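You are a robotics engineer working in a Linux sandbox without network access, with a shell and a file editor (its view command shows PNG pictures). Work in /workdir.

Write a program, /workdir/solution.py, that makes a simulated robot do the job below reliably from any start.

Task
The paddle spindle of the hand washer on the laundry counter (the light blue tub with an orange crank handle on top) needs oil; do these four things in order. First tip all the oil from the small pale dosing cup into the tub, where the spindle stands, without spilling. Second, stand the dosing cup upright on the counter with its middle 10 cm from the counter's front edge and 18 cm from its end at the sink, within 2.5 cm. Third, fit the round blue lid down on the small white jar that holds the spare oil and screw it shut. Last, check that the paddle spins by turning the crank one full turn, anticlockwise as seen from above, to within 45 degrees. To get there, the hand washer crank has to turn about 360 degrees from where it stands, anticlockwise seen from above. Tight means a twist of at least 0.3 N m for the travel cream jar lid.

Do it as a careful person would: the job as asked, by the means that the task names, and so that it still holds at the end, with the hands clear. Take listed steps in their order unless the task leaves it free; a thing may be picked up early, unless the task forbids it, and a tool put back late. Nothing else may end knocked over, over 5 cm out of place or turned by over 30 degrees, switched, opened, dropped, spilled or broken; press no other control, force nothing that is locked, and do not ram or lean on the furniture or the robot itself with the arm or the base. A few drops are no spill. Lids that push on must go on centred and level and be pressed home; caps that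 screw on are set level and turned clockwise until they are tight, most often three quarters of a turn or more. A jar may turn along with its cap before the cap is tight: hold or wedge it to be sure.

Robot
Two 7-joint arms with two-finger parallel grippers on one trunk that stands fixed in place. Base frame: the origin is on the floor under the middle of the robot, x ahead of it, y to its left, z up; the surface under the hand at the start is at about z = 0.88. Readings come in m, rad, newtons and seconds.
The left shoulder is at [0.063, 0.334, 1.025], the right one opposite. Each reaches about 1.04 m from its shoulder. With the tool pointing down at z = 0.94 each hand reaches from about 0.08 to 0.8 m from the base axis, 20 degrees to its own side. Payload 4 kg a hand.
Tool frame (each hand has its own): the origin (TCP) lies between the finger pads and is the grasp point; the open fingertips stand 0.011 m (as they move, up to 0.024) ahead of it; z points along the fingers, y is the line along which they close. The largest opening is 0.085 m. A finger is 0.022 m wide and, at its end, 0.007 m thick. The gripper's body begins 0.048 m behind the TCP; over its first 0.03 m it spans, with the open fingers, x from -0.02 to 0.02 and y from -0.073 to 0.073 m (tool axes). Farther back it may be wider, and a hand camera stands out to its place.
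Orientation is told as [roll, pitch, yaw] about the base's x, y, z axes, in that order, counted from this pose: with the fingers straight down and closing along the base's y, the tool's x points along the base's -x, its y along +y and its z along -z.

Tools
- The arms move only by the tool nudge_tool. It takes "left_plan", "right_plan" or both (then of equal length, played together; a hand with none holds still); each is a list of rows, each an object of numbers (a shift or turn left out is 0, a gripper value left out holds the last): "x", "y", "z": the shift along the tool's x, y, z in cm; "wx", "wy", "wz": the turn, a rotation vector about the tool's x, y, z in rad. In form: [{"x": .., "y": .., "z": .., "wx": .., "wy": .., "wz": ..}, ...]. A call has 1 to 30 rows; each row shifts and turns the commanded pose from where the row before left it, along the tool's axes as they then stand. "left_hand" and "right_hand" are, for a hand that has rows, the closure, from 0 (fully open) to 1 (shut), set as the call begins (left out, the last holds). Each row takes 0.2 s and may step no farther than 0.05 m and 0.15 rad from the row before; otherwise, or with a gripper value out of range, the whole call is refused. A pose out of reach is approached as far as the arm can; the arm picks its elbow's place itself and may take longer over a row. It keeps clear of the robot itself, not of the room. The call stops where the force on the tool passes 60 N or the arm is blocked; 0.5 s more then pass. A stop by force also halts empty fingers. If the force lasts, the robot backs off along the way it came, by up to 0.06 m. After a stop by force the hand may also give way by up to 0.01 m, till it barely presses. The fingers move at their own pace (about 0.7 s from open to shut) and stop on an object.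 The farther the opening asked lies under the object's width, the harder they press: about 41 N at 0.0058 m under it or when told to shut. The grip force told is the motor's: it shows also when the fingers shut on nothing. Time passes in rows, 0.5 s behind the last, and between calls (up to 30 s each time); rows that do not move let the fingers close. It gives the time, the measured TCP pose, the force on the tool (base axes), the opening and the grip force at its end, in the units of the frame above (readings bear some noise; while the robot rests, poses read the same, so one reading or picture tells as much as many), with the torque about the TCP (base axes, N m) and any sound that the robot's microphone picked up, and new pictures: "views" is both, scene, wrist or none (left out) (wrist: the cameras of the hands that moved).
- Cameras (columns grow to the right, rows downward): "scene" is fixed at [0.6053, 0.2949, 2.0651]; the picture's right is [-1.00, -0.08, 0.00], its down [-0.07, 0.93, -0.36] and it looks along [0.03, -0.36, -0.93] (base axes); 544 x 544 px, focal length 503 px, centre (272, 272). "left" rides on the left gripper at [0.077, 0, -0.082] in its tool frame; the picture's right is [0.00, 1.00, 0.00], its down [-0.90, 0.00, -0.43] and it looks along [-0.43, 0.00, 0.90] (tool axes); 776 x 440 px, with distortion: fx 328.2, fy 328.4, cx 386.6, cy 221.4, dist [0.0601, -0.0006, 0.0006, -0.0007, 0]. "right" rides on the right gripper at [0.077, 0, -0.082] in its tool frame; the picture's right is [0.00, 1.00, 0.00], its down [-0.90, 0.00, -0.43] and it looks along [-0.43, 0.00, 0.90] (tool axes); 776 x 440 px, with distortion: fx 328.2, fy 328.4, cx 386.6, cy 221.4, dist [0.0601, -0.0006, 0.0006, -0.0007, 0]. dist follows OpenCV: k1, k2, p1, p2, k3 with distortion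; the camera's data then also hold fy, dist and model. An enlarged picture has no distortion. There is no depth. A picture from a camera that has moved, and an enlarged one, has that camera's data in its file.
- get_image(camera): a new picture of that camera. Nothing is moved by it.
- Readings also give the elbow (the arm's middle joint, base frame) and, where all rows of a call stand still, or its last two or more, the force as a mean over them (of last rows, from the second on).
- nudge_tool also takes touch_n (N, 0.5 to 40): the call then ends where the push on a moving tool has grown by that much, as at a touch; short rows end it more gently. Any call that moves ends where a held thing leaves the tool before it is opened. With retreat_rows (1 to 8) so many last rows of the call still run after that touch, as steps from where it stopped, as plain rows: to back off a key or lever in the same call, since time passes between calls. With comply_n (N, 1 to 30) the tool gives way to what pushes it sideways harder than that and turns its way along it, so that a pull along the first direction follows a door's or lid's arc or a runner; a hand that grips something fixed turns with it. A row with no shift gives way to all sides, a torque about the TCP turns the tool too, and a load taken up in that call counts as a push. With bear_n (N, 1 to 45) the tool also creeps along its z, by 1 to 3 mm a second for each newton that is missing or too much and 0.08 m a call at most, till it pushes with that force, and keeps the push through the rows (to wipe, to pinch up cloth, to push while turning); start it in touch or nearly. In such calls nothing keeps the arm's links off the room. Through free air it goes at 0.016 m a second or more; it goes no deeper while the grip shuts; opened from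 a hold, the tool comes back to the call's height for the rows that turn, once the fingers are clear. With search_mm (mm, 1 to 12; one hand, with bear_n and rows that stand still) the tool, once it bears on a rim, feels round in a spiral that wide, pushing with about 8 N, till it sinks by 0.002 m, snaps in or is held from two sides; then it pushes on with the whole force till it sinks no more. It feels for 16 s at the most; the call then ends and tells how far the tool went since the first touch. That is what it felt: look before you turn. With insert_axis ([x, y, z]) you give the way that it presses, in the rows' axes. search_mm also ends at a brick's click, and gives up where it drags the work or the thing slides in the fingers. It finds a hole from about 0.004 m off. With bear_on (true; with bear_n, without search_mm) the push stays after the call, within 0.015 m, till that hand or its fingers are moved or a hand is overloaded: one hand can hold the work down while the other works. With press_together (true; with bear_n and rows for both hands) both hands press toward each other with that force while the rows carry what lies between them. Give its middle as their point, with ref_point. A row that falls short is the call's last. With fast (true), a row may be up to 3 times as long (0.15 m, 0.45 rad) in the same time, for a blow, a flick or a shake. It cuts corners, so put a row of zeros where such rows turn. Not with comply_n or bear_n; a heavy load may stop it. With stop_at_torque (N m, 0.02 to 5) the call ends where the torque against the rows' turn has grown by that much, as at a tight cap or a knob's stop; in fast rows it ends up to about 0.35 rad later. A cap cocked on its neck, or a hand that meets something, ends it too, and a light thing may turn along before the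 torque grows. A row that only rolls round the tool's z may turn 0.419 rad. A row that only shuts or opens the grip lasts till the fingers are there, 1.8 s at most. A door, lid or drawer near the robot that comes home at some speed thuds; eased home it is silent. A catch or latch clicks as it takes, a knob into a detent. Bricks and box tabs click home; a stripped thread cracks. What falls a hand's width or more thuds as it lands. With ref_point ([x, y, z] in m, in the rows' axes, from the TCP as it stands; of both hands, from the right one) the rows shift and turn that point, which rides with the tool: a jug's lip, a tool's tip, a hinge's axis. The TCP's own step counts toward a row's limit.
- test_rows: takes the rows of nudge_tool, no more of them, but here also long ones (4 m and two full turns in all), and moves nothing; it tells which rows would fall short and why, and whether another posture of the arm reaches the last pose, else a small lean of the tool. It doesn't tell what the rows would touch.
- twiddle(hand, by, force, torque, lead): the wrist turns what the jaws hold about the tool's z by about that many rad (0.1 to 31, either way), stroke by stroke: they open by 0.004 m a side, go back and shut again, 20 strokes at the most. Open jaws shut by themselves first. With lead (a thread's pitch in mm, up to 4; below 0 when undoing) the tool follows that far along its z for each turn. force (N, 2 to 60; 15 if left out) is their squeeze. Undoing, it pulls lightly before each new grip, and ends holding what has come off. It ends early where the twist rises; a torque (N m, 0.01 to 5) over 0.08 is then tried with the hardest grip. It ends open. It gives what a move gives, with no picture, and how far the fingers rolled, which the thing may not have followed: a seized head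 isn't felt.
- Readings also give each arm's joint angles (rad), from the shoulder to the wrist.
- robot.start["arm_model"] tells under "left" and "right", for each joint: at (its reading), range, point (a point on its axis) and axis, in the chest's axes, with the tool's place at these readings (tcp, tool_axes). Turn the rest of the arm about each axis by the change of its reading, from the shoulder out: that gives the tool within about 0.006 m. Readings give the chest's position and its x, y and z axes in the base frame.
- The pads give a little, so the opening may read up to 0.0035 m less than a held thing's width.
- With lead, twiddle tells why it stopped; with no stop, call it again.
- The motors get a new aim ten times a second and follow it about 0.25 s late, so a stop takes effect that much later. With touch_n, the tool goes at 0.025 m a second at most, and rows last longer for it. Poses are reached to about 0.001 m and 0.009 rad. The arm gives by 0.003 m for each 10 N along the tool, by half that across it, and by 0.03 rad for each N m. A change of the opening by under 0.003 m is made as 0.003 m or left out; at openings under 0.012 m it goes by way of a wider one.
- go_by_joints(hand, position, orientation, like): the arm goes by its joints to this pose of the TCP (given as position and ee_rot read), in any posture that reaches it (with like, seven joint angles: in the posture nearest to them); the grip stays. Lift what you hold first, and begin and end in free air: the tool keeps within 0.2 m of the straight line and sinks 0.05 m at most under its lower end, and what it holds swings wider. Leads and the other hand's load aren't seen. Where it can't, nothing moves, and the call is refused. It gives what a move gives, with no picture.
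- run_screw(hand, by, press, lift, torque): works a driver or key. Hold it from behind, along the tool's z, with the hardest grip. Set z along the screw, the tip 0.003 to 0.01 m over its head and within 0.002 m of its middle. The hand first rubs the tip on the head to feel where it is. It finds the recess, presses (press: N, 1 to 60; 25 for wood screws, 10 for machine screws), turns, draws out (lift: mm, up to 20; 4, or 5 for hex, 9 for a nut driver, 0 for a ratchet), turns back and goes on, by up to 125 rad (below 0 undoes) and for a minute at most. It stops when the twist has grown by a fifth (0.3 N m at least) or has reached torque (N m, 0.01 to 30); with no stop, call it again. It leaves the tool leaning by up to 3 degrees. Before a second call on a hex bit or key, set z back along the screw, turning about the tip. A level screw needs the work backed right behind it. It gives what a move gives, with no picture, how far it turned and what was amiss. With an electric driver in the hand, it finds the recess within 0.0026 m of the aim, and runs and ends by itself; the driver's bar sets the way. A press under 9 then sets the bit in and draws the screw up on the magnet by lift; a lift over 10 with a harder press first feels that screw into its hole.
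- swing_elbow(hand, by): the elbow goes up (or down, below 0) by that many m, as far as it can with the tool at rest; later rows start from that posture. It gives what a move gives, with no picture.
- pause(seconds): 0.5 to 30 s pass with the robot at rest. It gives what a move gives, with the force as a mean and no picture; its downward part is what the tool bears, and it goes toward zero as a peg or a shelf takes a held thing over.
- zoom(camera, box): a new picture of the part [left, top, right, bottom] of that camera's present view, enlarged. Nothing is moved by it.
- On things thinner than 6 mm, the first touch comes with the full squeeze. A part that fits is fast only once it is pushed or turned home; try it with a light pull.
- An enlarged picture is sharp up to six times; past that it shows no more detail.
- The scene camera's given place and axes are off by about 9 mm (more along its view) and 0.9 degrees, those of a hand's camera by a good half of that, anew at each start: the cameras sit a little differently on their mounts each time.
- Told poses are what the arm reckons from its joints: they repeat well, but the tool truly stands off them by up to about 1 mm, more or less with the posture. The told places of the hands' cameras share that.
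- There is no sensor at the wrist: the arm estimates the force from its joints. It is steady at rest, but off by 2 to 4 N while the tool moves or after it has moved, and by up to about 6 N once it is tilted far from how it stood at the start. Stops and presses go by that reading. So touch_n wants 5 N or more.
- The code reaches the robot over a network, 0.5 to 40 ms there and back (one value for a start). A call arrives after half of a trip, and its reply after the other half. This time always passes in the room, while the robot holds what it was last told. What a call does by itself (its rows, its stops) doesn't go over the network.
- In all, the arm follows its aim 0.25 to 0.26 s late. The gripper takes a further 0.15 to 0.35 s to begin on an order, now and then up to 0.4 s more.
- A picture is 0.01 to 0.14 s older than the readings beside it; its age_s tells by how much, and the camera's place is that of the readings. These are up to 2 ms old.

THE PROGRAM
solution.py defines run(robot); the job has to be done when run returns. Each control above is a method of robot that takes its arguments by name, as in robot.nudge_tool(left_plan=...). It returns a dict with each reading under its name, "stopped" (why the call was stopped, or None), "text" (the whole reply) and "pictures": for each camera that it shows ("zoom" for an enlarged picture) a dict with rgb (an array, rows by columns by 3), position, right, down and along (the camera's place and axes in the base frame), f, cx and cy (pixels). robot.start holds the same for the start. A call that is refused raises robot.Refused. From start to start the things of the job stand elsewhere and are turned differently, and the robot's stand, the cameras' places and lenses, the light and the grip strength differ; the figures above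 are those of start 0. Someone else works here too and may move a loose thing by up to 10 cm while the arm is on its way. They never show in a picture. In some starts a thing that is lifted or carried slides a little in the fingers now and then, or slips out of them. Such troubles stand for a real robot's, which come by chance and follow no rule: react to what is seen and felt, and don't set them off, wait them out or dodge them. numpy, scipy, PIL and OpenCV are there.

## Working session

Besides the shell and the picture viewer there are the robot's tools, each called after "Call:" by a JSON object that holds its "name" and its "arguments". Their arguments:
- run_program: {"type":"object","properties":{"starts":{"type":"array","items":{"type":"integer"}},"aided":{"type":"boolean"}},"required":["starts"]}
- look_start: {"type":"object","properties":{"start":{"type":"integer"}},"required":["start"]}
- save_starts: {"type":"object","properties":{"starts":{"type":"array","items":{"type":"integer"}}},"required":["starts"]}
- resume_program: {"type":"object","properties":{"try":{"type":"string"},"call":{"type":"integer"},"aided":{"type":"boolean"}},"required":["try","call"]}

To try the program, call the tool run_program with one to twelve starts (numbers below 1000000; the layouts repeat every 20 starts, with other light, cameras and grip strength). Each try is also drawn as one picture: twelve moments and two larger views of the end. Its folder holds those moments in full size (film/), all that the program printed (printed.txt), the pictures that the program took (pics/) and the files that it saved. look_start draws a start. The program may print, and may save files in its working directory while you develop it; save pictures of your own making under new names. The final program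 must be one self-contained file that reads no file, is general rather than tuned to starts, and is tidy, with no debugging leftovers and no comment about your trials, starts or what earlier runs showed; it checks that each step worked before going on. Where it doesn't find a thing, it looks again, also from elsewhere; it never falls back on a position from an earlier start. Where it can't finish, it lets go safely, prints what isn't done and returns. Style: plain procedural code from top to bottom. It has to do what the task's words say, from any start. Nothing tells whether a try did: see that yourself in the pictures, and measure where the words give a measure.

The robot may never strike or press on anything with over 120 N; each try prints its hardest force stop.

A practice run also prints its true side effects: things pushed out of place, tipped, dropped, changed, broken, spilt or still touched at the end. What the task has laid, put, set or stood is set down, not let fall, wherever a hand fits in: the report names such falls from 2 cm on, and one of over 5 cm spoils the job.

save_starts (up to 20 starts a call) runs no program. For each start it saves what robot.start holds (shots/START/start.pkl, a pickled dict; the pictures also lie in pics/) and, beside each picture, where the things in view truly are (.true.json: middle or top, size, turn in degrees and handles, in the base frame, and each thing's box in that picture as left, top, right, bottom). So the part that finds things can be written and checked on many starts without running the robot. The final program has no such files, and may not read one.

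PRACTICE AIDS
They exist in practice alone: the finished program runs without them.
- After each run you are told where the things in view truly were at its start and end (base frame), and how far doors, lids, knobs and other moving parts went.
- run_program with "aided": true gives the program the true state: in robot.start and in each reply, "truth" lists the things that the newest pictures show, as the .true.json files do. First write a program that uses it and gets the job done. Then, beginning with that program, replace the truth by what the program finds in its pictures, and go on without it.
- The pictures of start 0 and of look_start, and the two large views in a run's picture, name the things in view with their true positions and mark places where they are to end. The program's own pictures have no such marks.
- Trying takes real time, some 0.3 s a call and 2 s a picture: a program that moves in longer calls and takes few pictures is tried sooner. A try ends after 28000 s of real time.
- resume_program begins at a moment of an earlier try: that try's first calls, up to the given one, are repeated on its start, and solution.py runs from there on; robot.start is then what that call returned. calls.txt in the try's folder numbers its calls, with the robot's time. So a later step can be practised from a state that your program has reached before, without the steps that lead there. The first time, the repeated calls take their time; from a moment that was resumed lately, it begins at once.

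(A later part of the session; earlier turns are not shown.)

```bash
cd /workdir/dev; wc -l main.py wrap.py; sed -n 1,330p main.py
```

```text
  906 main.py
   69 wrap.py
  975 total
"""Oils the hand washer, stands the dosing cup, screws the jar shut and turns the crank once.

The left hand carries the cup and the lid; the right hand holds the jar and turns the crank.
Everything is found with the hand cameras. Lengths are in m, angles in degrees.
"""
import itertools

import cv2
import numpy as np
from scipy.ndimage import gaussian_filter1d
from scipy.optimize import least_squares
from scipy.signal import fftconvolve, find_peaks
from scipy.spatial.transform import Rotation

UP = np.array([0.0, 0.0, 1.0])
COUNTER = 0.88
SHOULDER = {"left": np.array([0.063, 0.334, 1.025]), "right": np.array([0.063, -0.334, 1.025])}
HAND_LENGTH = 0.3095  # from the wrist's middle to the TCP
CRANK_RADIUS = 0.063
SEATED_LID = 0.931

# Round things: height of the top, outer and inner radius there, least score that counts as found.
RIMS = {"cup": (0.935, 0.028, 0.0252, 0.42), "jar": (0.927, 0.026, 0.0218, 0.42),
        "lid": (0.892, 0.0283, None, 0.6), "tub": (1.04, 0.1295, 0.1262, 0.27)}
# How the left hand takes them: height of the TCP, leans in order of liking, roll, opening before.
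GRASPS = {"cup": (0.910, (55, 45, 38), 0, 0.085), "lid": (0.902, (0,), -126, 0.075)}
# The hand and the wrist as balls (x, y, z, radius) in the tool frame.
HAND = np.array(
    [[0, side * y, z, r] for side in (-1, 1)
     for y, z, r in ((0.036, 0.006, 0.014), (0.042, -0.018, 0.017), (0.052, -0.042, 0.021), (0.048, -0.07, 0.024))]
    + [[0, 0, -0.075, 0.027], [-0.038, 0, -0.095, 0.027], [0.081, 0, -0.094, 0.023]]
    + [[0.055, 0.025, -0.15, 0.025], [0.055, -0.025, -0.15, 0.025], [0, 0, -0.29, 0.06]]
    + [[0, 0, -z, 0.04] for z in (0.125, 0.155, 0.185, 0.215, 0.245)])
# Places to look from, for the left and the right hand: x, y, z, heading, lean, roll.
SURVEY = [((0.40, 0.20, 1.22, 0, 0, 90), (0.36, -0.20, 1.25, 0, 0, -90)),
          ((0.52, 0.18, 1.15, -20, 0, 0), (0.45, -0.18, 1.25, 20, 0, 0)),
          ((0.40, 0.24, 1.12, -10, 25, 0), (0.40, -0.12, 1.25, 35, 25, 0)),
          ((0.46, 0.10, 1.22, -30, 50, 0), (0.46, -0.27, 1.28, 10, 40, 0)),
          ((0.38, 0.34, 1.20, 0, 20, 0), (0.30, -0.30, 1.20, 0, 20, 0))]
SECOND_SURVEY = [((0.50, 0.36, 1.25, 0, 30, 0), (0.40, 0.02, 1.25, 40, 10, 0)),
                 ((0.40, 0.05, 1.25, -35, 20, 0), (0.50, -0.32, 1.33, 0, 35, 0)),
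                 ((0.32, 0.20, 1.22, -20, 15, 0), (0.36, -0.42, 1.22, 0, 10, 0))]
LOOKOUTS = [(0.38, -0.14), (0.52, -0.04), (0.36, 0.10), (0.52, 0.22), (0.36, 0.34)]
REST = {"left": (0.50, 0.42, 1.16, 10, 0, -45), "right": (0.45, -0.50, 1.25, 40, 50, 0)}
# A pose in free air for each arm, and the plain posture that it takes up there.
HUB = {"left": ((0.58, 0.10, 1.24, -25, 25, 0), [0.4, 0.3, 0, 1.0, 0, 1.4, 0]),
       "right": ((0.58, -0.28, 1.28, 6, 30, 0), [0.1, 0.2, 0, 1.1, 0, 1.3, 0])}

NOW = {}    # the newest readings
MOUNT = {}  # each camera's offset from its TCP and its turn, in the camera's told axes
PLACE = {}  # where the things were last seen
HELD = {}   # what the left hand carries, and the lean of its grip


class Stuck(Exception):
    """A step can't be finished."""


class Slipped(Stuck):
    """The carried thing has left the fingers."""


# ---------------------------------------------------------------- geometry

def pose(hand):
    turn = Rotation.from_euler("xyz", NOW[hand + "_ee_rot"]).as_matrix()
    return np.array(NOW[hand + "_position"]), turn @ np.diag([-1.0, 1.0, -1.0])


def aim(heading, lean=0.0, roll=0.0):
    """Tool axes with the fingers leaning from straight down toward a heading, the camera on top."""
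    return Rotation.from_euler("ZYZ", [heading, 180 - lean, 180 + roll], degrees=True).as_matrix()


def station(x, y, z, heading, lean, roll):
    return np.array([x, y, z]), aim(heading, lean, roll)


def way(heading):
    angle = np.radians(heading)
    return np.stack([np.cos(angle), np.sin(angle), 0 * angle], axis=-1)


def bearing(a, b):
    return np.degrees(np.arctan2(b[1] - a[1], b[0] - a[0]))


def at(p, z):
    return np.array([p[0], p[1], z])


def apart(a, b):
    return np.hypot(a[0] - b[0], a[1] - b[1])


def swung(p, R, centre, angle):
    """The pose turned anticlockwise about the upright axis through a centre."""
    turn = Rotation.from_euler("z", angle, degrees=True).as_matrix()
    return centre + turn @ (p - centre), turn @ R


def subdivide(poses, step=0.04, turn=0.13):
    fine = [poses[0]]
    for (p0, R0), (p1, R1) in zip(poses, poses[1:]):
        w = Rotation.from_matrix(R0.T @ R1).as_rotvec()
        n = int(max(np.linalg.norm(p1 - p0) / step, np.linalg.norm(w) / turn)) + 1
        fine += [(p0 + (p1 - p0) * i / n, R0 @ Rotation.from_rotvec(w * i / n).as_matrix()) for i in range(1, n + 1)]
    return fine


# ---------------------------------------------------------------- planning

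def washer_top():
    """Bridge, crank and handle as upright cylinders (x, y, radius, top)."""
    tub, bridge, crank = PLACE["tub"][:2], way(PLACE["bridge"])[:2], way(PLACE["crank"])[:2]
    return np.array([[*(tub + s * bridge), 0.02, 1.082] for s in np.arange(0, 0.13, 0.015)]
                    + [[*(tub + s * crank), 0.017, 1.098] for s in np.arange(0, 0.07, 0.015)]
                    + [[*(tub + CRANK_RADIUS * crank), 0.013, 1.15]])


def obstacles(*without):
    """The washer, the small things, the robot's trunk and the window sill as upright cylinders."""
    sill = PLACE["corner"] + 10.55 * way(PLACE["inward"])
    posts = [[*PLACE[kind][:2], RIMS[kind][1], PLACE[kind][2]] for kind in RIMS if kind not in (*without, *HELD)]
    return np.vstack([washer_top(), posts, [-0.06, 0, 0.08, 2.0], [*sill[:2], 10, 1.235]])


def clearance(balls, p, R, posts):
    centres = p + balls[:, :3] @ R.T
    beside = np.linalg.norm(centres[:, None, :2] - posts[:, :2], axis=2) - posts[:, 2]
    above = centres[:, None, 2] - posts[:, 3]
    return (np.hypot(beside.clip(0), above.clip(0)) - balls[:, 3:]).min()


def wrist(p, R):
    return p - HAND_LENGTH * R[:, 2]


def stretch(hand, p, R):
    return np.linalg.norm(wrist(p, R) - SHOULDER[hand])


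def free_grip(hand, tcp, leans, roll, room, posts):
    """Heading and lean of a grip that is clear of the obstacles and leaves the wrist some room from the shoulder.

    A grip from the side keeps the wrist bent, as a straight one flips over on the way.
    """
    outward = bearing(SHOULDER[hand], tcp)
    choices = []
    for off, lean in itertools.product(range(-100, 101, 5), leans):
        R = aim(outward + off, lean, roll)
        cramped = max(0, room - apart(wrist(tcp, R), SHOULDER[hand]))
        short = max(0, stretch(hand, tcp + 0.06 * UP, R) - 0.72, cramped - 0.06)
        tight = max(0, 0.035 - clearance(HAND, tcp, R, posts))
        if abs(roll - off) < 160 and (lean == 0 or abs(off) >= 30 or hand == "right"):
            cost = abs(off) + 2 * abs(lean - leans[0]) + 1500 * cramped + 20000 * short + 4000 * tight
            choices.append((cost, outward + off, lean))
    return min(choices)[1:]


def tipping_path(spot, heading, side, posts):
    """Poses that tip the held cup to one side with its lip over a spot, as low as the washer allows."""
    lean = HELD["cup"]
    axis = aim(0, lean).T @ UP
    rim = (RIMS["cup"][0] - GRASPS["cup"][0]) * axis
    balls = np.vstack([HAND, [*(rim - 0.012 * axis), 0.03], [*(rim - 0.04 * axis), 0.027]])
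    poses, heights = [], []
    for share in np.linspace(0, 1, 11):
        R = aim(heading, lean + share * (121 - 1.6 * lean), side * share * 137)
        mouth = R @ axis
        lip = mouth * mouth[2] - UP + max(0, 0.5 - 2 * share) * side * way(heading - 90)
        p = spot - R @ rim - RIMS["cup"][2] * lip / np.linalg.norm(lip)
        poses.append((p, R))
        clear = (z for z in np.arange(1.09, 1.3, 0.01) if clearance(balls, p + z * UP, R, posts) > 0.018)
        heights.append(next(clear, 1.3))
    return [(p + max(heights[max(0, i - 1):i + 2]) * UP, R) for i, (p, R) in enumerate(poses)]


def plan_pour():
    """The lowest tipping path whose stream misses the bridge, the crank and the tub's wall."""
    tub, top, posts = at(PLACE["tub"], 0), washer_top(), obstacles()
    best, least = None, np.inf
    for angle, off, side in itertools.product(range(0, 360, 15), (30, 20), (-1, 1)):
        spot = tub + 0.06 * way(angle)
        heading = bearing(SHOULDER["left"], spot) + side * off
        gap = min(min(0.11 - apart(p, tub), (apart(p, top.T) - top[:, 2]).min())
                  for p in (spot, spot + 0.02 * side * way(heading - 90)))
        if gap < 0.025:
            continue
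        path = tipping_path(spot, heading, side, posts)
        beyond = max(0, max(stretch("left", p, R) for p, R in path) - 0.70)
        cost = np.mean([p[2] for p, _ in path[4:9]]) - 2 * min(gap, 0.04) - 0.001 * off + 10 * beyond
        if cost < least:
            best, least = path, cost
    return best


# ---------------------------------------------------------------- moving

def send(robot, **arguments):
    """One call of the arms; tells why it was stopped, if it was."""
    NOW.update(robot.nudge_tool(**arguments))
    if HELD and (NOW["left_width"] < 0.035 or "left the tool" in str(NOW["stopped"])):
        kind, _ = HELD.popitem()
        PLACE[kind] = at(NOW["left_position"], RIMS[kind][0])
        raise Slipped(f"the {kind} slipped out of the fingers")
    return NOW["stopped"]


def move(robot, paths, step=0.04, turn=0.13, **options):
    """Takes each hand through its poses; tells why it was stopped, if it was."""
    plans = {}
    for hand, poses in paths.items():
        fine = subdivide([pose(hand), *poses], step, turn)
        rows = [(*(100 * R0.T @ (p1 - p0)), *Rotation.from_matrix(R0.T @ R1).as_rotvec())
                for (p0, R0), (p1, R1) in zip(fine, fine[1:])]
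        plans[hand + "_plan"] = [dict(zip(("x", "y", "z", "wx", "wy", "wz"), map(float, row))) for row in rows]
    length = max(map(len, plans.values()))
    for first in range(0, length, 30):
        part = {name: (rows + [{}] * (length - len(rows)))[first:first + 30] for name, rows in plans.items()}
        if send(robot, **part, **options):
            break
    return NOW["stopped"]


def go(robot, hand, poses, step=0.04, turn=0.13):
    """A move through free air that has to arrive."""
    for _ in range(3):
        if move(robot, {hand: poses}, step, turn):
            raise Stuck(f"the {hand} arm was stopped: {NOW['stopped']}")
        poses = poses[-1:]
        p, R = pose(hand)
        if np.linalg.norm(p - poses[0][0]) < 0.004 and Rotation.from_matrix(R.T @ poses[0][1]).magnitude() < 0.05:
            return
    raise Stuck(f"the {hand} arm doesn't reach {np.round(poses[0][0], 2)}")


def arc(hand, start, end):
    """Poses from one to another on which the wrist goes round the shoulder instead of cutting close by it."""
    turn = Rotation.from_matrix(start[1].T @ end[1]).as_rotvec()
    first, last = (at(wrist(*each) - SHOULDER[hand], 0) for each in (start, end))
    poses = []
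    for share in np.linspace(0, 1, 7):
        R = start[1] @ Rotation.from_rotvec(share * turn).as_matrix()
        out = first + share * (last - first)
        out *= np.interp(share, (0, 1), np.linalg.norm([first, last], axis=1)) / np.linalg.norm(out)
        poses.append((at(SHOULDER[hand] + out + HAND_LENGTH * R[:, 2], np.interp(share, (0, 1), (start[0][2], end[0][2]))), R))
    return poses


def crossing(hand, p, R, lowest=0.99):
    """The way to a pose: up as far as the things on the counter ask, across and down."""
    p0, R0 = pose(hand)
    posts = obstacles()
    balls, posts = np.vstack([HAND, [0, 0, 0, 0.04]]), posts[posts[:, 3] < 1.2]
    needed = min(0.015, *(clearance(balls, *each, posts) - 0.002 for each in ((at(p0, max(p0[2], lowest)), R0), (p, R))))
    for floor in lowest + np.arange(0, 0.25, 0.02):
        poses = arc(hand, (at(p0, max(p0[2], floor)), R0), (at(p, max(p[2], floor)), R))
        if all(clearance(balls, *each, posts) > needed for each in subdivide(poses)):
            break
    return poses + [(p, R)]


def travel(robot, hand, p, R, lowest=0.99, step=0.04):
    go(robot, hand, crossing(hand, p, R, lowest), step)


def straighten(robot, hand):
    """Long moves let the elbow sink and wind the wrist up; this restores the plain posture."""
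    place, posture = HUB[hand]
    p, R = station(*place)
    move(robot, {hand: crossing(hand, p, R)})
    if NOW["stopped"] or pose(hand)[0][2] < 1.2:
        raise Stuck(f"the {hand} arm doesn't get clear of the counter")
    turn = Rotation.from_matrix(R @ np.diag([-1.0, 1.0, -1.0])).as_euler("xyz")
    NOW.update(robot.go_by_joints(hand=hand, position=p.tolist(), orientation=turn.tolist(), like=posture))


def rise(robot, hand, by):
    p, R = pose(hand)
    go(robot, hand, [(p + by * UP, R)], step=0.02)


def back_off(robot, hand, by):
    p, R = pose(hand)
    go(robot, hand, [(p - by * R[:, 2], R)], step=0.02)


def grip(robot, hand, width):
    """Sets the opening and tells what it then reads."""
    send(robot, **{hand + "_plan": [{}], hand + "_hand": 1 - width / 0.085})
    return NOW[hand + "_width"]


def release(robot, width):
    HELD.clear()
    grip(robot, "left", width)


# ---------------------------------------------------------------- seeing

def view_of(hand):
    picture = NOW["pictures"][hand]
    axes = np.column_stack([picture["right"], picture["down"], picture["along"]])
    return dict(picture, hand=hand, tcp=pose(hand)[0], axes=axes, rgb=picture["rgb"].astype(np.float32))


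def look(robot, *hands):
    send(robot, **{hand + "_plan": [{}] for hand in hands}, views="wrist")
    return [view_of(hand) for hand in hands]


def camera(view, mounts=MOUNT):
    mount = mounts[view["hand"]]
    return view["tcp"] + view["axes"] @ mount[:3], view["axes"] @ Rotation.from_rotvec(mount[3:]).as_matrix()


def sample(view, points):
    """The colours that a view shows at a table of points, and which of them it sees beside its fingers."""
    origin, axes = camera(view)
    x, y, z = np.moveaxis(((points - origin) @ axes).astype(np.float32), -1, 0)
    ray = (x + 1j * y) / z.clip(1e-3)
    r2 = (ray.real ** 2 + ray.imag ** 2).clip(0, 4)
    k1, k2, p1, p2 = map(float, view["dist"][:4])
    ray = ray * (1 + k1 * r2 + k2 * r2 ** 2 + ray * (p2 - 1j * p1)) + 2 * r2 * (p2 + 1j * p1)
    u = (view["cx"] - 0.5 + view["f"] * ray.real).clip(-9, 9999).astype(np.float32)
    v = (view["cy"] - 0.5 + view["fy"] * ray.imag).clip(-9, 9999).astype(np.float32)
    height, width = view["rgb"].shape[:2]
    aside = abs(u - view["cx"])
    fingers = (aside > 105) & (v > view["cy"] + 35 + 0.45 * (aside - 140).clip(0))
```

```bash
cd /workdir/dev; sed -n 330,640p main.py
```

```text
    fingers = (aside > 105) & (v > view["cy"] + 35 + 0.45 * (aside - 140).clip(0))
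    seen = (r2 < 4) & (u > 1) & (u < width - 2) & (v > 1) & (v < height - 10) & ~fingers
    return cv2.remap(view["rgb"], u, v, cv2.INTER_LINEAR, borderMode=cv2.BORDER_REPLICATE), seen


def grid(low, high, z, step):
    x, y = np.meshgrid(np.arange(low[0], high[0], step), np.arange(low[1], high[1], step), indexing="ij")
    return np.dstack([x, y, np.full_like(x, z)])


def tie_points(views, height, step=0.002, half=8, reach=9):
    """Spots on the counter that two views both show: the views' numbers and where each puts the spot."""
    points = grid((0.2, -0.45), (0.8, 0.7), height, step)
    plans, usable, ties = [], [], []
    for view in views:
        rgb, seen = sample(view, points)
        plans.append(cv2.GaussianBlur(rgb.mean(2), (0, 0), 0.8))
        usable.append(cv2.erode(seen.astype(np.uint8), np.ones((19, 19))))
    wide = half + reach
    for i, j in itertools.combinations(range(len(views)), 2):
        shared = np.pad((usable[i] & usable[j])[wide:-wide, wide:-wide], wide)
        corners = cv2.goodFeaturesToTrack(plans[i], 80, 0.02, 7, mask=shared, blockSize=7)
        for c, r in [] if corners is None else corners[:, 0].astype(int):
            match = cv2.matchTemplate(plans[j][r - wide:r + wide + 1, c - wide:c + wide + 1],
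                                      plans[i][r - half:r + half + 1, c - half:c + half + 1], cv2.TM_CCOEFF_NORMED)
            a, b = np.unravel_index(match.argmax(), match.shape)
            if match[a, b] < 0.93 or min(a, b) == 0 or max(a, b) == 2 * reach:
                continue
            m = match[a - 1:a + 2, b - 1:b + 2]
            skew = (m[0, 2] + m[2, 0] - m[0, 0] - m[2, 2]) / 4
            bend = np.array([[2 * m[1, 1] - m[0, 1] - m[2, 1], skew], [skew, 2 * m[1, 1] - m[1, 0] - m[1, 2]]])
            if np.linalg.eigvalsh(bend)[0] > 0.01:
                shift = np.linalg.solve(2 * bend, [m[2, 1] - m[0, 1], m[1, 2] - m[1, 0]]) + [a - reach, b - reach]
                ties.append((i, j, points[r, c], points[r, c] + at(shift * step, 0)))
    return ties


def calibrate(views):
    """Corrects the cameras' mounts so that the views agree on the flat things on the counter."""
    height = COUNTER + 0.003
    ties = tie_points(views, height)
    if len(ties) < 60:
        return False
    first, second, spot_first, spot_second = map(np.array, zip(*ties))
    origins, axes = map(np.array, zip(*map(camera, views)))
    rays = [(n, np.einsum("nji,nj->ni", axes[n], spot - origins[n]))
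            for n, spot in ((first, spot_first), (second, spot_second))]
    told = np.r_[MOUNT["left"], MOUNT["right"]]

    def misfit(x):
        origins, axes = map(np.array, zip(*(camera(view, {"left": x[:6], "right": x[6:]}) for view in views)))
        slants, spots = [], []
        for n, ray in rays:
            dx, dy, dz = np.einsum("nij,nj->in", axes[n], ray)
            slants.append((dx + 1j * dy) / -dz)
            spots.append(origins[n, 0] + 1j * origins[n, 1] + slants[-1] * (origins[n, 2] - height))
        parallax = slants[0] - slants[1]
        gap = (spots[0] - spots[1]) * abs(parallax) / parallax
        return np.r_[gap.imag / 0.0003, gap.real / np.hypot(0.0003, 0.001 * abs(parallax)),
                     (x - told) / np.tile(np.repeat([0.006, 0.012], 3), 2)]

    x = told
    for loss in ("soft_l1", "cauchy"):
        x = least_squares(misfit, x, loss=loss, x_scale=0.003).x
    MOUNT.update(left=x[:6], right=x[6:])
    return True


def shade(kind, rgb):
    """A value that is high on a thing's top: blueness for the lid, brightness for the pale rims."""
    return (rgb[..., 2] - rgb[..., 0]) / 128 if kind == "lid" else np.log(rgb.mean(-1) + 20)


def find_ring(views, kind, near=None, reach=0.12, top=None):
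    """The place where the views show a thing's round top best, or None."""
    height, outer, inner, enough = RIMS[kind]
    step = 0.003 if kind == "tub" else 0.002 if near is None else 0.001
    low, high = ((0.12, -0.56), (0.98, 0.66)) if near is None else (near - reach - outer, near + reach + outer)
    points = grid(low, high, top or height, step)
    span = np.arange(-int(outer / step) - 3, int(outer / step) + 4) * step
    offset = span[:, None] + 1j * span + 1e-9
    ring = np.exp(-((abs(offset) - outer) / step - 0.3) ** 2)
    if inner:
        ring -= np.exp(-((abs(offset) - inner) / step + 0.3) ** 2)
    ring /= abs(ring).sum()
    outward = np.conj(offset) / abs(offset)
    edges, lines, cover = 0, 0, 0.0
    for view in views:
        rgb, seen = sample(view, points)
        dx, dy = np.gradient(cv2.GaussianBlur(shade(kind, rgb), (0, 0), 0.7))
        edge = seen * (dx + 1j * dy) / np.sqrt(dx ** 2 + dy ** 2 + 0.03 ** 2)
        edges, lines, cover = edges + edge, lines + edge ** 2, cover + seen
    score = fftconvolve(edges, outward * ring, "same").real + fftconvolve(lines, outward ** 2 * abs(ring), "same").real
    score /= 2 * fftconvolve(cover, abs(ring), "same") + 0.1 + 0.1 * len(views)
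    other = PLACE.get({"cup": "jar", "jar": "cup"}.get(kind))
    if other is not None:
        score[np.linalg.norm(points[..., :2] - other[:2], axis=2) < 0.035] = 0
    best = np.unravel_index(score.argmax(), score.shape)
    return points[best] if score[best] > enough else None


def fit_ring(view, kind, centre):
    """Centre, radius and fit (0 to 1) of the outline of a thing's top, from a near guess."""
    centre, radius = centre.copy(), RIMS[kind][1]
    spokes = way(np.arange(0, 360, 4))
    model = spokes + UP
    for reach in (0.004, 0.0025, 0.0015):
        along = np.arange(-reach - 0.001, reach + 0.0011, 0.0002)
        rgb, seen = sample(view, centre + (radius + along)[:, None] * spokes[:, None])
        fall = -gaussian_filter1d(shade(kind, rgb), 1.5, order=1)[:, 5:-5]
        edge, clear = along[5:-5][fall.argmax(1)], seen.all(1) * (50 * fall.max(1)).clip(0, 1)
        change = np.zeros(3)
        for scale in (0.003, 0.002, 0.001, 0.0007, 0.0005, 0.0005):
            weight = clear / (1 + ((edge - model @ change) / scale) ** 2) ** 2
            change = np.linalg.solve(model.T * weight @ model + 0.01 * np.eye(3), model.T @ (weight * edge))
        centre[:2] += change[:2]
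        radius += change[2]
    return centre, radius, weight.mean()


def measure(view, kind, near, reach=0.12, top=None):
    """The exact place of a thing's top in a close view, or None."""
    rough = find_ring([view], kind, near, reach, top)
    if rough is None:
        return None
    centre, radius, fit = fit_ring(view, kind, rough)
    return centre if fit > 0.2 and abs(radius - RIMS[kind][1]) < 0.002 else None


def find_washer(views):
    """Notes the tub's middle and the directions of its crank and its bridge; tells whether it could."""
    tub = find_ring(views, "tub")
    if tub is None:
        return False
    ahead, aside = way(np.arange(360))[:, None], way(np.arange(360) + 90)[:, None]
    rod = np.array([0.008 * way(a) + z * UP for a in range(0, 360, 45) for z in np.linspace(1.105, 1.145, 5)])
    bar = at(tub, 1.08) + np.linspace(0.08, 0.115, 8)[:, None] * ahead
    orange, white, cover = np.zeros((3, 360))
    for view in views:
        rgb, seen = sample(view, at(tub, 0) + CRANK_RADIUS * ahead + rod)
        orange += (seen & (rgb[..., 0] > 1.2 * rgb[..., 1]) & (rgb[..., 0] > 1.6 * rgb[..., 2])).mean(1)
        cover += seen.mean(1)
        strips = [sample(view, bar + s * aside) for s in (-0.027, -0.009, 0.009, 0.027)]
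        red = np.array([np.log(rgb[..., 0] + 20) for rgb, _ in strips])
        white += ((red[1:3].min(0) - red[::3].max(0)) * np.all([seen for _, seen in strips], 0)).mean(1)
    orange, white = gaussian_filter1d([orange / (cover + 0.2), white], 4, mode="wrap")
    if orange.max() < 0.45 or white.max() < 0.08:
        return False
    PLACE.update(tub=tub, crank=float(orange.argmax()), bridge=float(white.argmax()))
    return True


def first_line(points, lines, normal, within):
    """Distance along a normal, and strength, of the farthest long straight edge across it."""
    distance = points[within] @ way(normal)
    bins = np.round((distance - distance.min()) / 0.002).astype(int)
    count = np.bincount(bins)
    across = (lines[within] * np.exp(-2j * np.radians(normal))).real.clip(0)
    strength = np.bincount(bins, across) / count.clip(count.max() / 2)
    peaks, _ = find_peaks(strength, height=0.6 * strength.max(), prominence=0.15)
    return (distance.min() + 0.002 * peaks[-1], strength[peaks[-1]]) if len(peaks) else (0, 0)


def find_counter(views):
    """Notes the counter's front corner at the sink and the way inward; tells whether it could."""
    points = grid((0.12, -0.58), (0.68, 0.3), COUNTER, 0.002)
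    layers = []
    for view in views:
        rgb, seen = sample(view, points)
        dx, dy = np.gradient(np.log(cv2.GaussianBlur(rgb, (0, 0), 0.8) + 15), axis=(0, 1))
        layers.append(np.where(seen, ((dx + 1j * dy) ** 2).sum(2) / (dx ** 2 + dy ** 2 + 0.02 ** 2).sum(2), np.nan))
    layers = np.array(layers)
    shown = (~np.isnan(layers)).sum(0) > 1
    lines = np.zeros(shown.shape, complex)
    lines[shown] = np.nanmedian(layers.real[:, shown], 0) + 1j * np.nanmedian(layers.imag[:, shown], 0)
    in_front = shown & (points[..., 0] < 0.5) & (points[..., 1] > -0.25)
    fronts = {normal: first_line(points, lines, normal, in_front) for normal in np.arange(-8, 8.1, 0.5)}
    inward = max(fronts, key=lambda normal: fronts[normal][1])
    front, front_strength = fronts[inward]
    depth = points @ way(inward) - front
    end, end_strength = first_line(points, lines, inward + 90, shown & (depth > 0) & (depth < 0.3) & (points[..., 1] < -0.15))
    if min(front_strength, end_strength) < 0.4:
        return False
    PLACE.update(corner=front * way(inward) + end * way(inward + 90), inward=inward)
    return True


def find_cloth(views):
    """The heading from a coloured cloth that lies against the cup's foot to the cup, or None."""
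    cup = PLACE["cup"]
    points = grid(cup - 0.12, cup + 0.12, COUNTER + 0.006, 0.002)
    rgb, seen = map(np.array, zip(*(sample(view, points) for view in views)))
    for view, shown in zip(views, seen):
        sight = camera(view)[0] - points
        for height in (0.01, 0.03, 0.05):
            shown &= apart((points + sight * height / sight[..., 2:]).T, cup).T > 0.029
    coloured = (seen & (np.ptp(rgb, axis=3) > 0.45 * (rgb.max(3) + 15))).sum(0) > 0.6 * seen.sum(0)
    distance = apart(points.T, cup).T
    cloth = (cv2.medianBlur(coloured.astype(np.uint8), 3) > 0) & (distance > 0.02) & (distance < 0.085)
    cloth &= apart(points.T, PLACE["lid"]).T > 0.04
    if cloth.sum() < 200:
        return None
    outline = cv2.convexHull(cv2.findNonZero(cloth.astype(np.uint8)))
    close = points[(cv2.fillConvexPoly(np.zeros(cloth.shape, np.uint8), outline, 1) > 0) & (distance < 0.05)]
    return bearing(close.mean(0), cup) if len(close) > 270 else None


def oil_in_cup(view):
    """Whether the floor of the held cup looks olive rather than grey."""
    floor = at(view["tcp"], view["tcp"][2] - 0.02) + np.linspace(0.002, 0.012, 6)[:, None, None] * way(np.arange(0, 360, 20))
    rgb, _ = sample(view, floor)
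    return (rgb[..., 1] > 1.4 * rgb[..., 2]).mean() > 0.3


def search(robot, kind):
    """Looks over the counter for a thing that isn't where it was, from the nearest lookout on."""
    views = []
    for spot in sorted(LOOKOUTS, key=lambda spot: apart(spot, PLACE[kind])):
        travel(robot, "left", at(spot, 1.18), aim(bearing(SHOULDER["left"], spot), 0 if HELD else 15))
        views += look(robot, "left")
        found = find_ring(views, kind)
        if found is not None and len(views) > 1:
            PLACE[kind] = found
            return
    raise Stuck(f"the {kind} isn't to be seen")


def still_there(robot, view, kind, within=0.015):
    """Notes where a thing stands now, searching if need be; tells whether that is near its old place."""
    found = measure(view, kind, PLACE[kind])
    if found is None:
        search(robot, kind)
        return False
    moved = apart(found, PLACE[kind])
    PLACE[kind] = found
    return moved < within


def look_at_washer(robot):
    views = []
    for back, turn in ((0.07, 10), (0.14, -10), (0.16, 40)):
        travel(robot, "right", at(PLACE["tub"], 1.3) - back * way(turn), aim(turn, 35))
        views += look(robot, "right")
        if find_washer(views):
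            return
    raise Stuck("the washer isn't to be seen")


# ---------------------------------------------------------------- the steps

def survey(robot):
    """Looks at the counter from several sides, calibrates the cameras and finds all the things."""
    views = [view_of("left"), view_of("right")]
    for view in views:
        MOUNT[view["hand"]] = np.r_[(view["position"] - view["tcp"]) @ view["axes"], 0, 0, 0]
    for stations in (SURVEY, SECOND_SURVEY):
        for left, right in stations:
            if move(robot, {"left": [station(*left)], "right": [station(*right)]}):
                raise Stuck(f"the arms were stopped: {NOW['stopped']}")
            views += look(robot, "left", "right")
        calibrated = calibrate(views)
        for kind in ("cup", "jar", "lid"):
            PLACE[kind] = find_ring(views, kind)
        missing = [kind for kind in ("cup", "jar", "lid") if PLACE[kind] is None]
        missing += [name for name, find in (("washer", find_washer), ("counter's edges", find_counter)) if not find(views)]
        if calibrated and not missing:
            break
    if missing:
        raise Stuck("not found: " + ", ".join(missing))
    PLACE["cloth"] = find_cloth(views)
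    go(robot, "right", [station(*REST["right"])])


def take(robot, kind, special=None):
    """Finds the cup or the lid again from close by and grips it with the left hand.

    A special grip is given as the TCP's height, the heading and the lean.
    """
    height, leans, roll, opening = GRASPS[kind]
    straighten(robot, "left")
    for _ in range(8):
        grip(robot, "left", 0.085)
        usual = height, *free_grip("left", at(PLACE[kind], height), leans, roll, 0.33, obstacles(kind))
        height, heading, lean = special or usual
        R = aim(heading, lean, roll)
        travel(robot, "left", at(PLACE[kind], height + 0.09) - 0.04 * at(R[:, 0], 0), R)
        NOW.update(robot.swing_elbow(hand="left", by=0.2))
        if not still_there(robot, *look(robot, "left"), kind):
            continue
        grasp = at(PLACE[kind], height)
        go(robot, "left", [(at(grasp, RIMS[kind][0] + 0.03), R)])
        grip(robot, "left", opening)
        if not move(robot, {"left": [(grasp, R)]}, step=0.005, touch_n=10):
            found = measure(*look(robot, "left"), kind, PLACE[kind], reach=0.01)
            if found is not None and apart(found, grasp) < 0.006 and abs(grip(robot, "left", 0) - 0.055) < 0.008:
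                HELD[kind] = lean
                return
        grip(robot, "left", 0.085)
        rise(robot, "left", 0.07)
    raise Stuck(f"the {kind} couldn't be gripped")


def set_down(robot, place):
    """Lowers what the left hand holds until it stands at a place, lets go and rises."""
    (kind, lean), = HELD.items()
    height, _, roll, _ = GRASPS[kind]
    heading, _ = free_grip("left", at(place, height), (lean,), roll, 0.33, obstacles())
    R = aim(heading, lean, roll)
    travel(robot, "left", at(place, height + 0.02), R, lowest=height + 0.07)
    if not move(robot, {"left": [(at(place, height - 0.016), R)]}, step=0.002, touch_n=5):
        raise Stuck(f"the {kind} didn't meet the counter")
```

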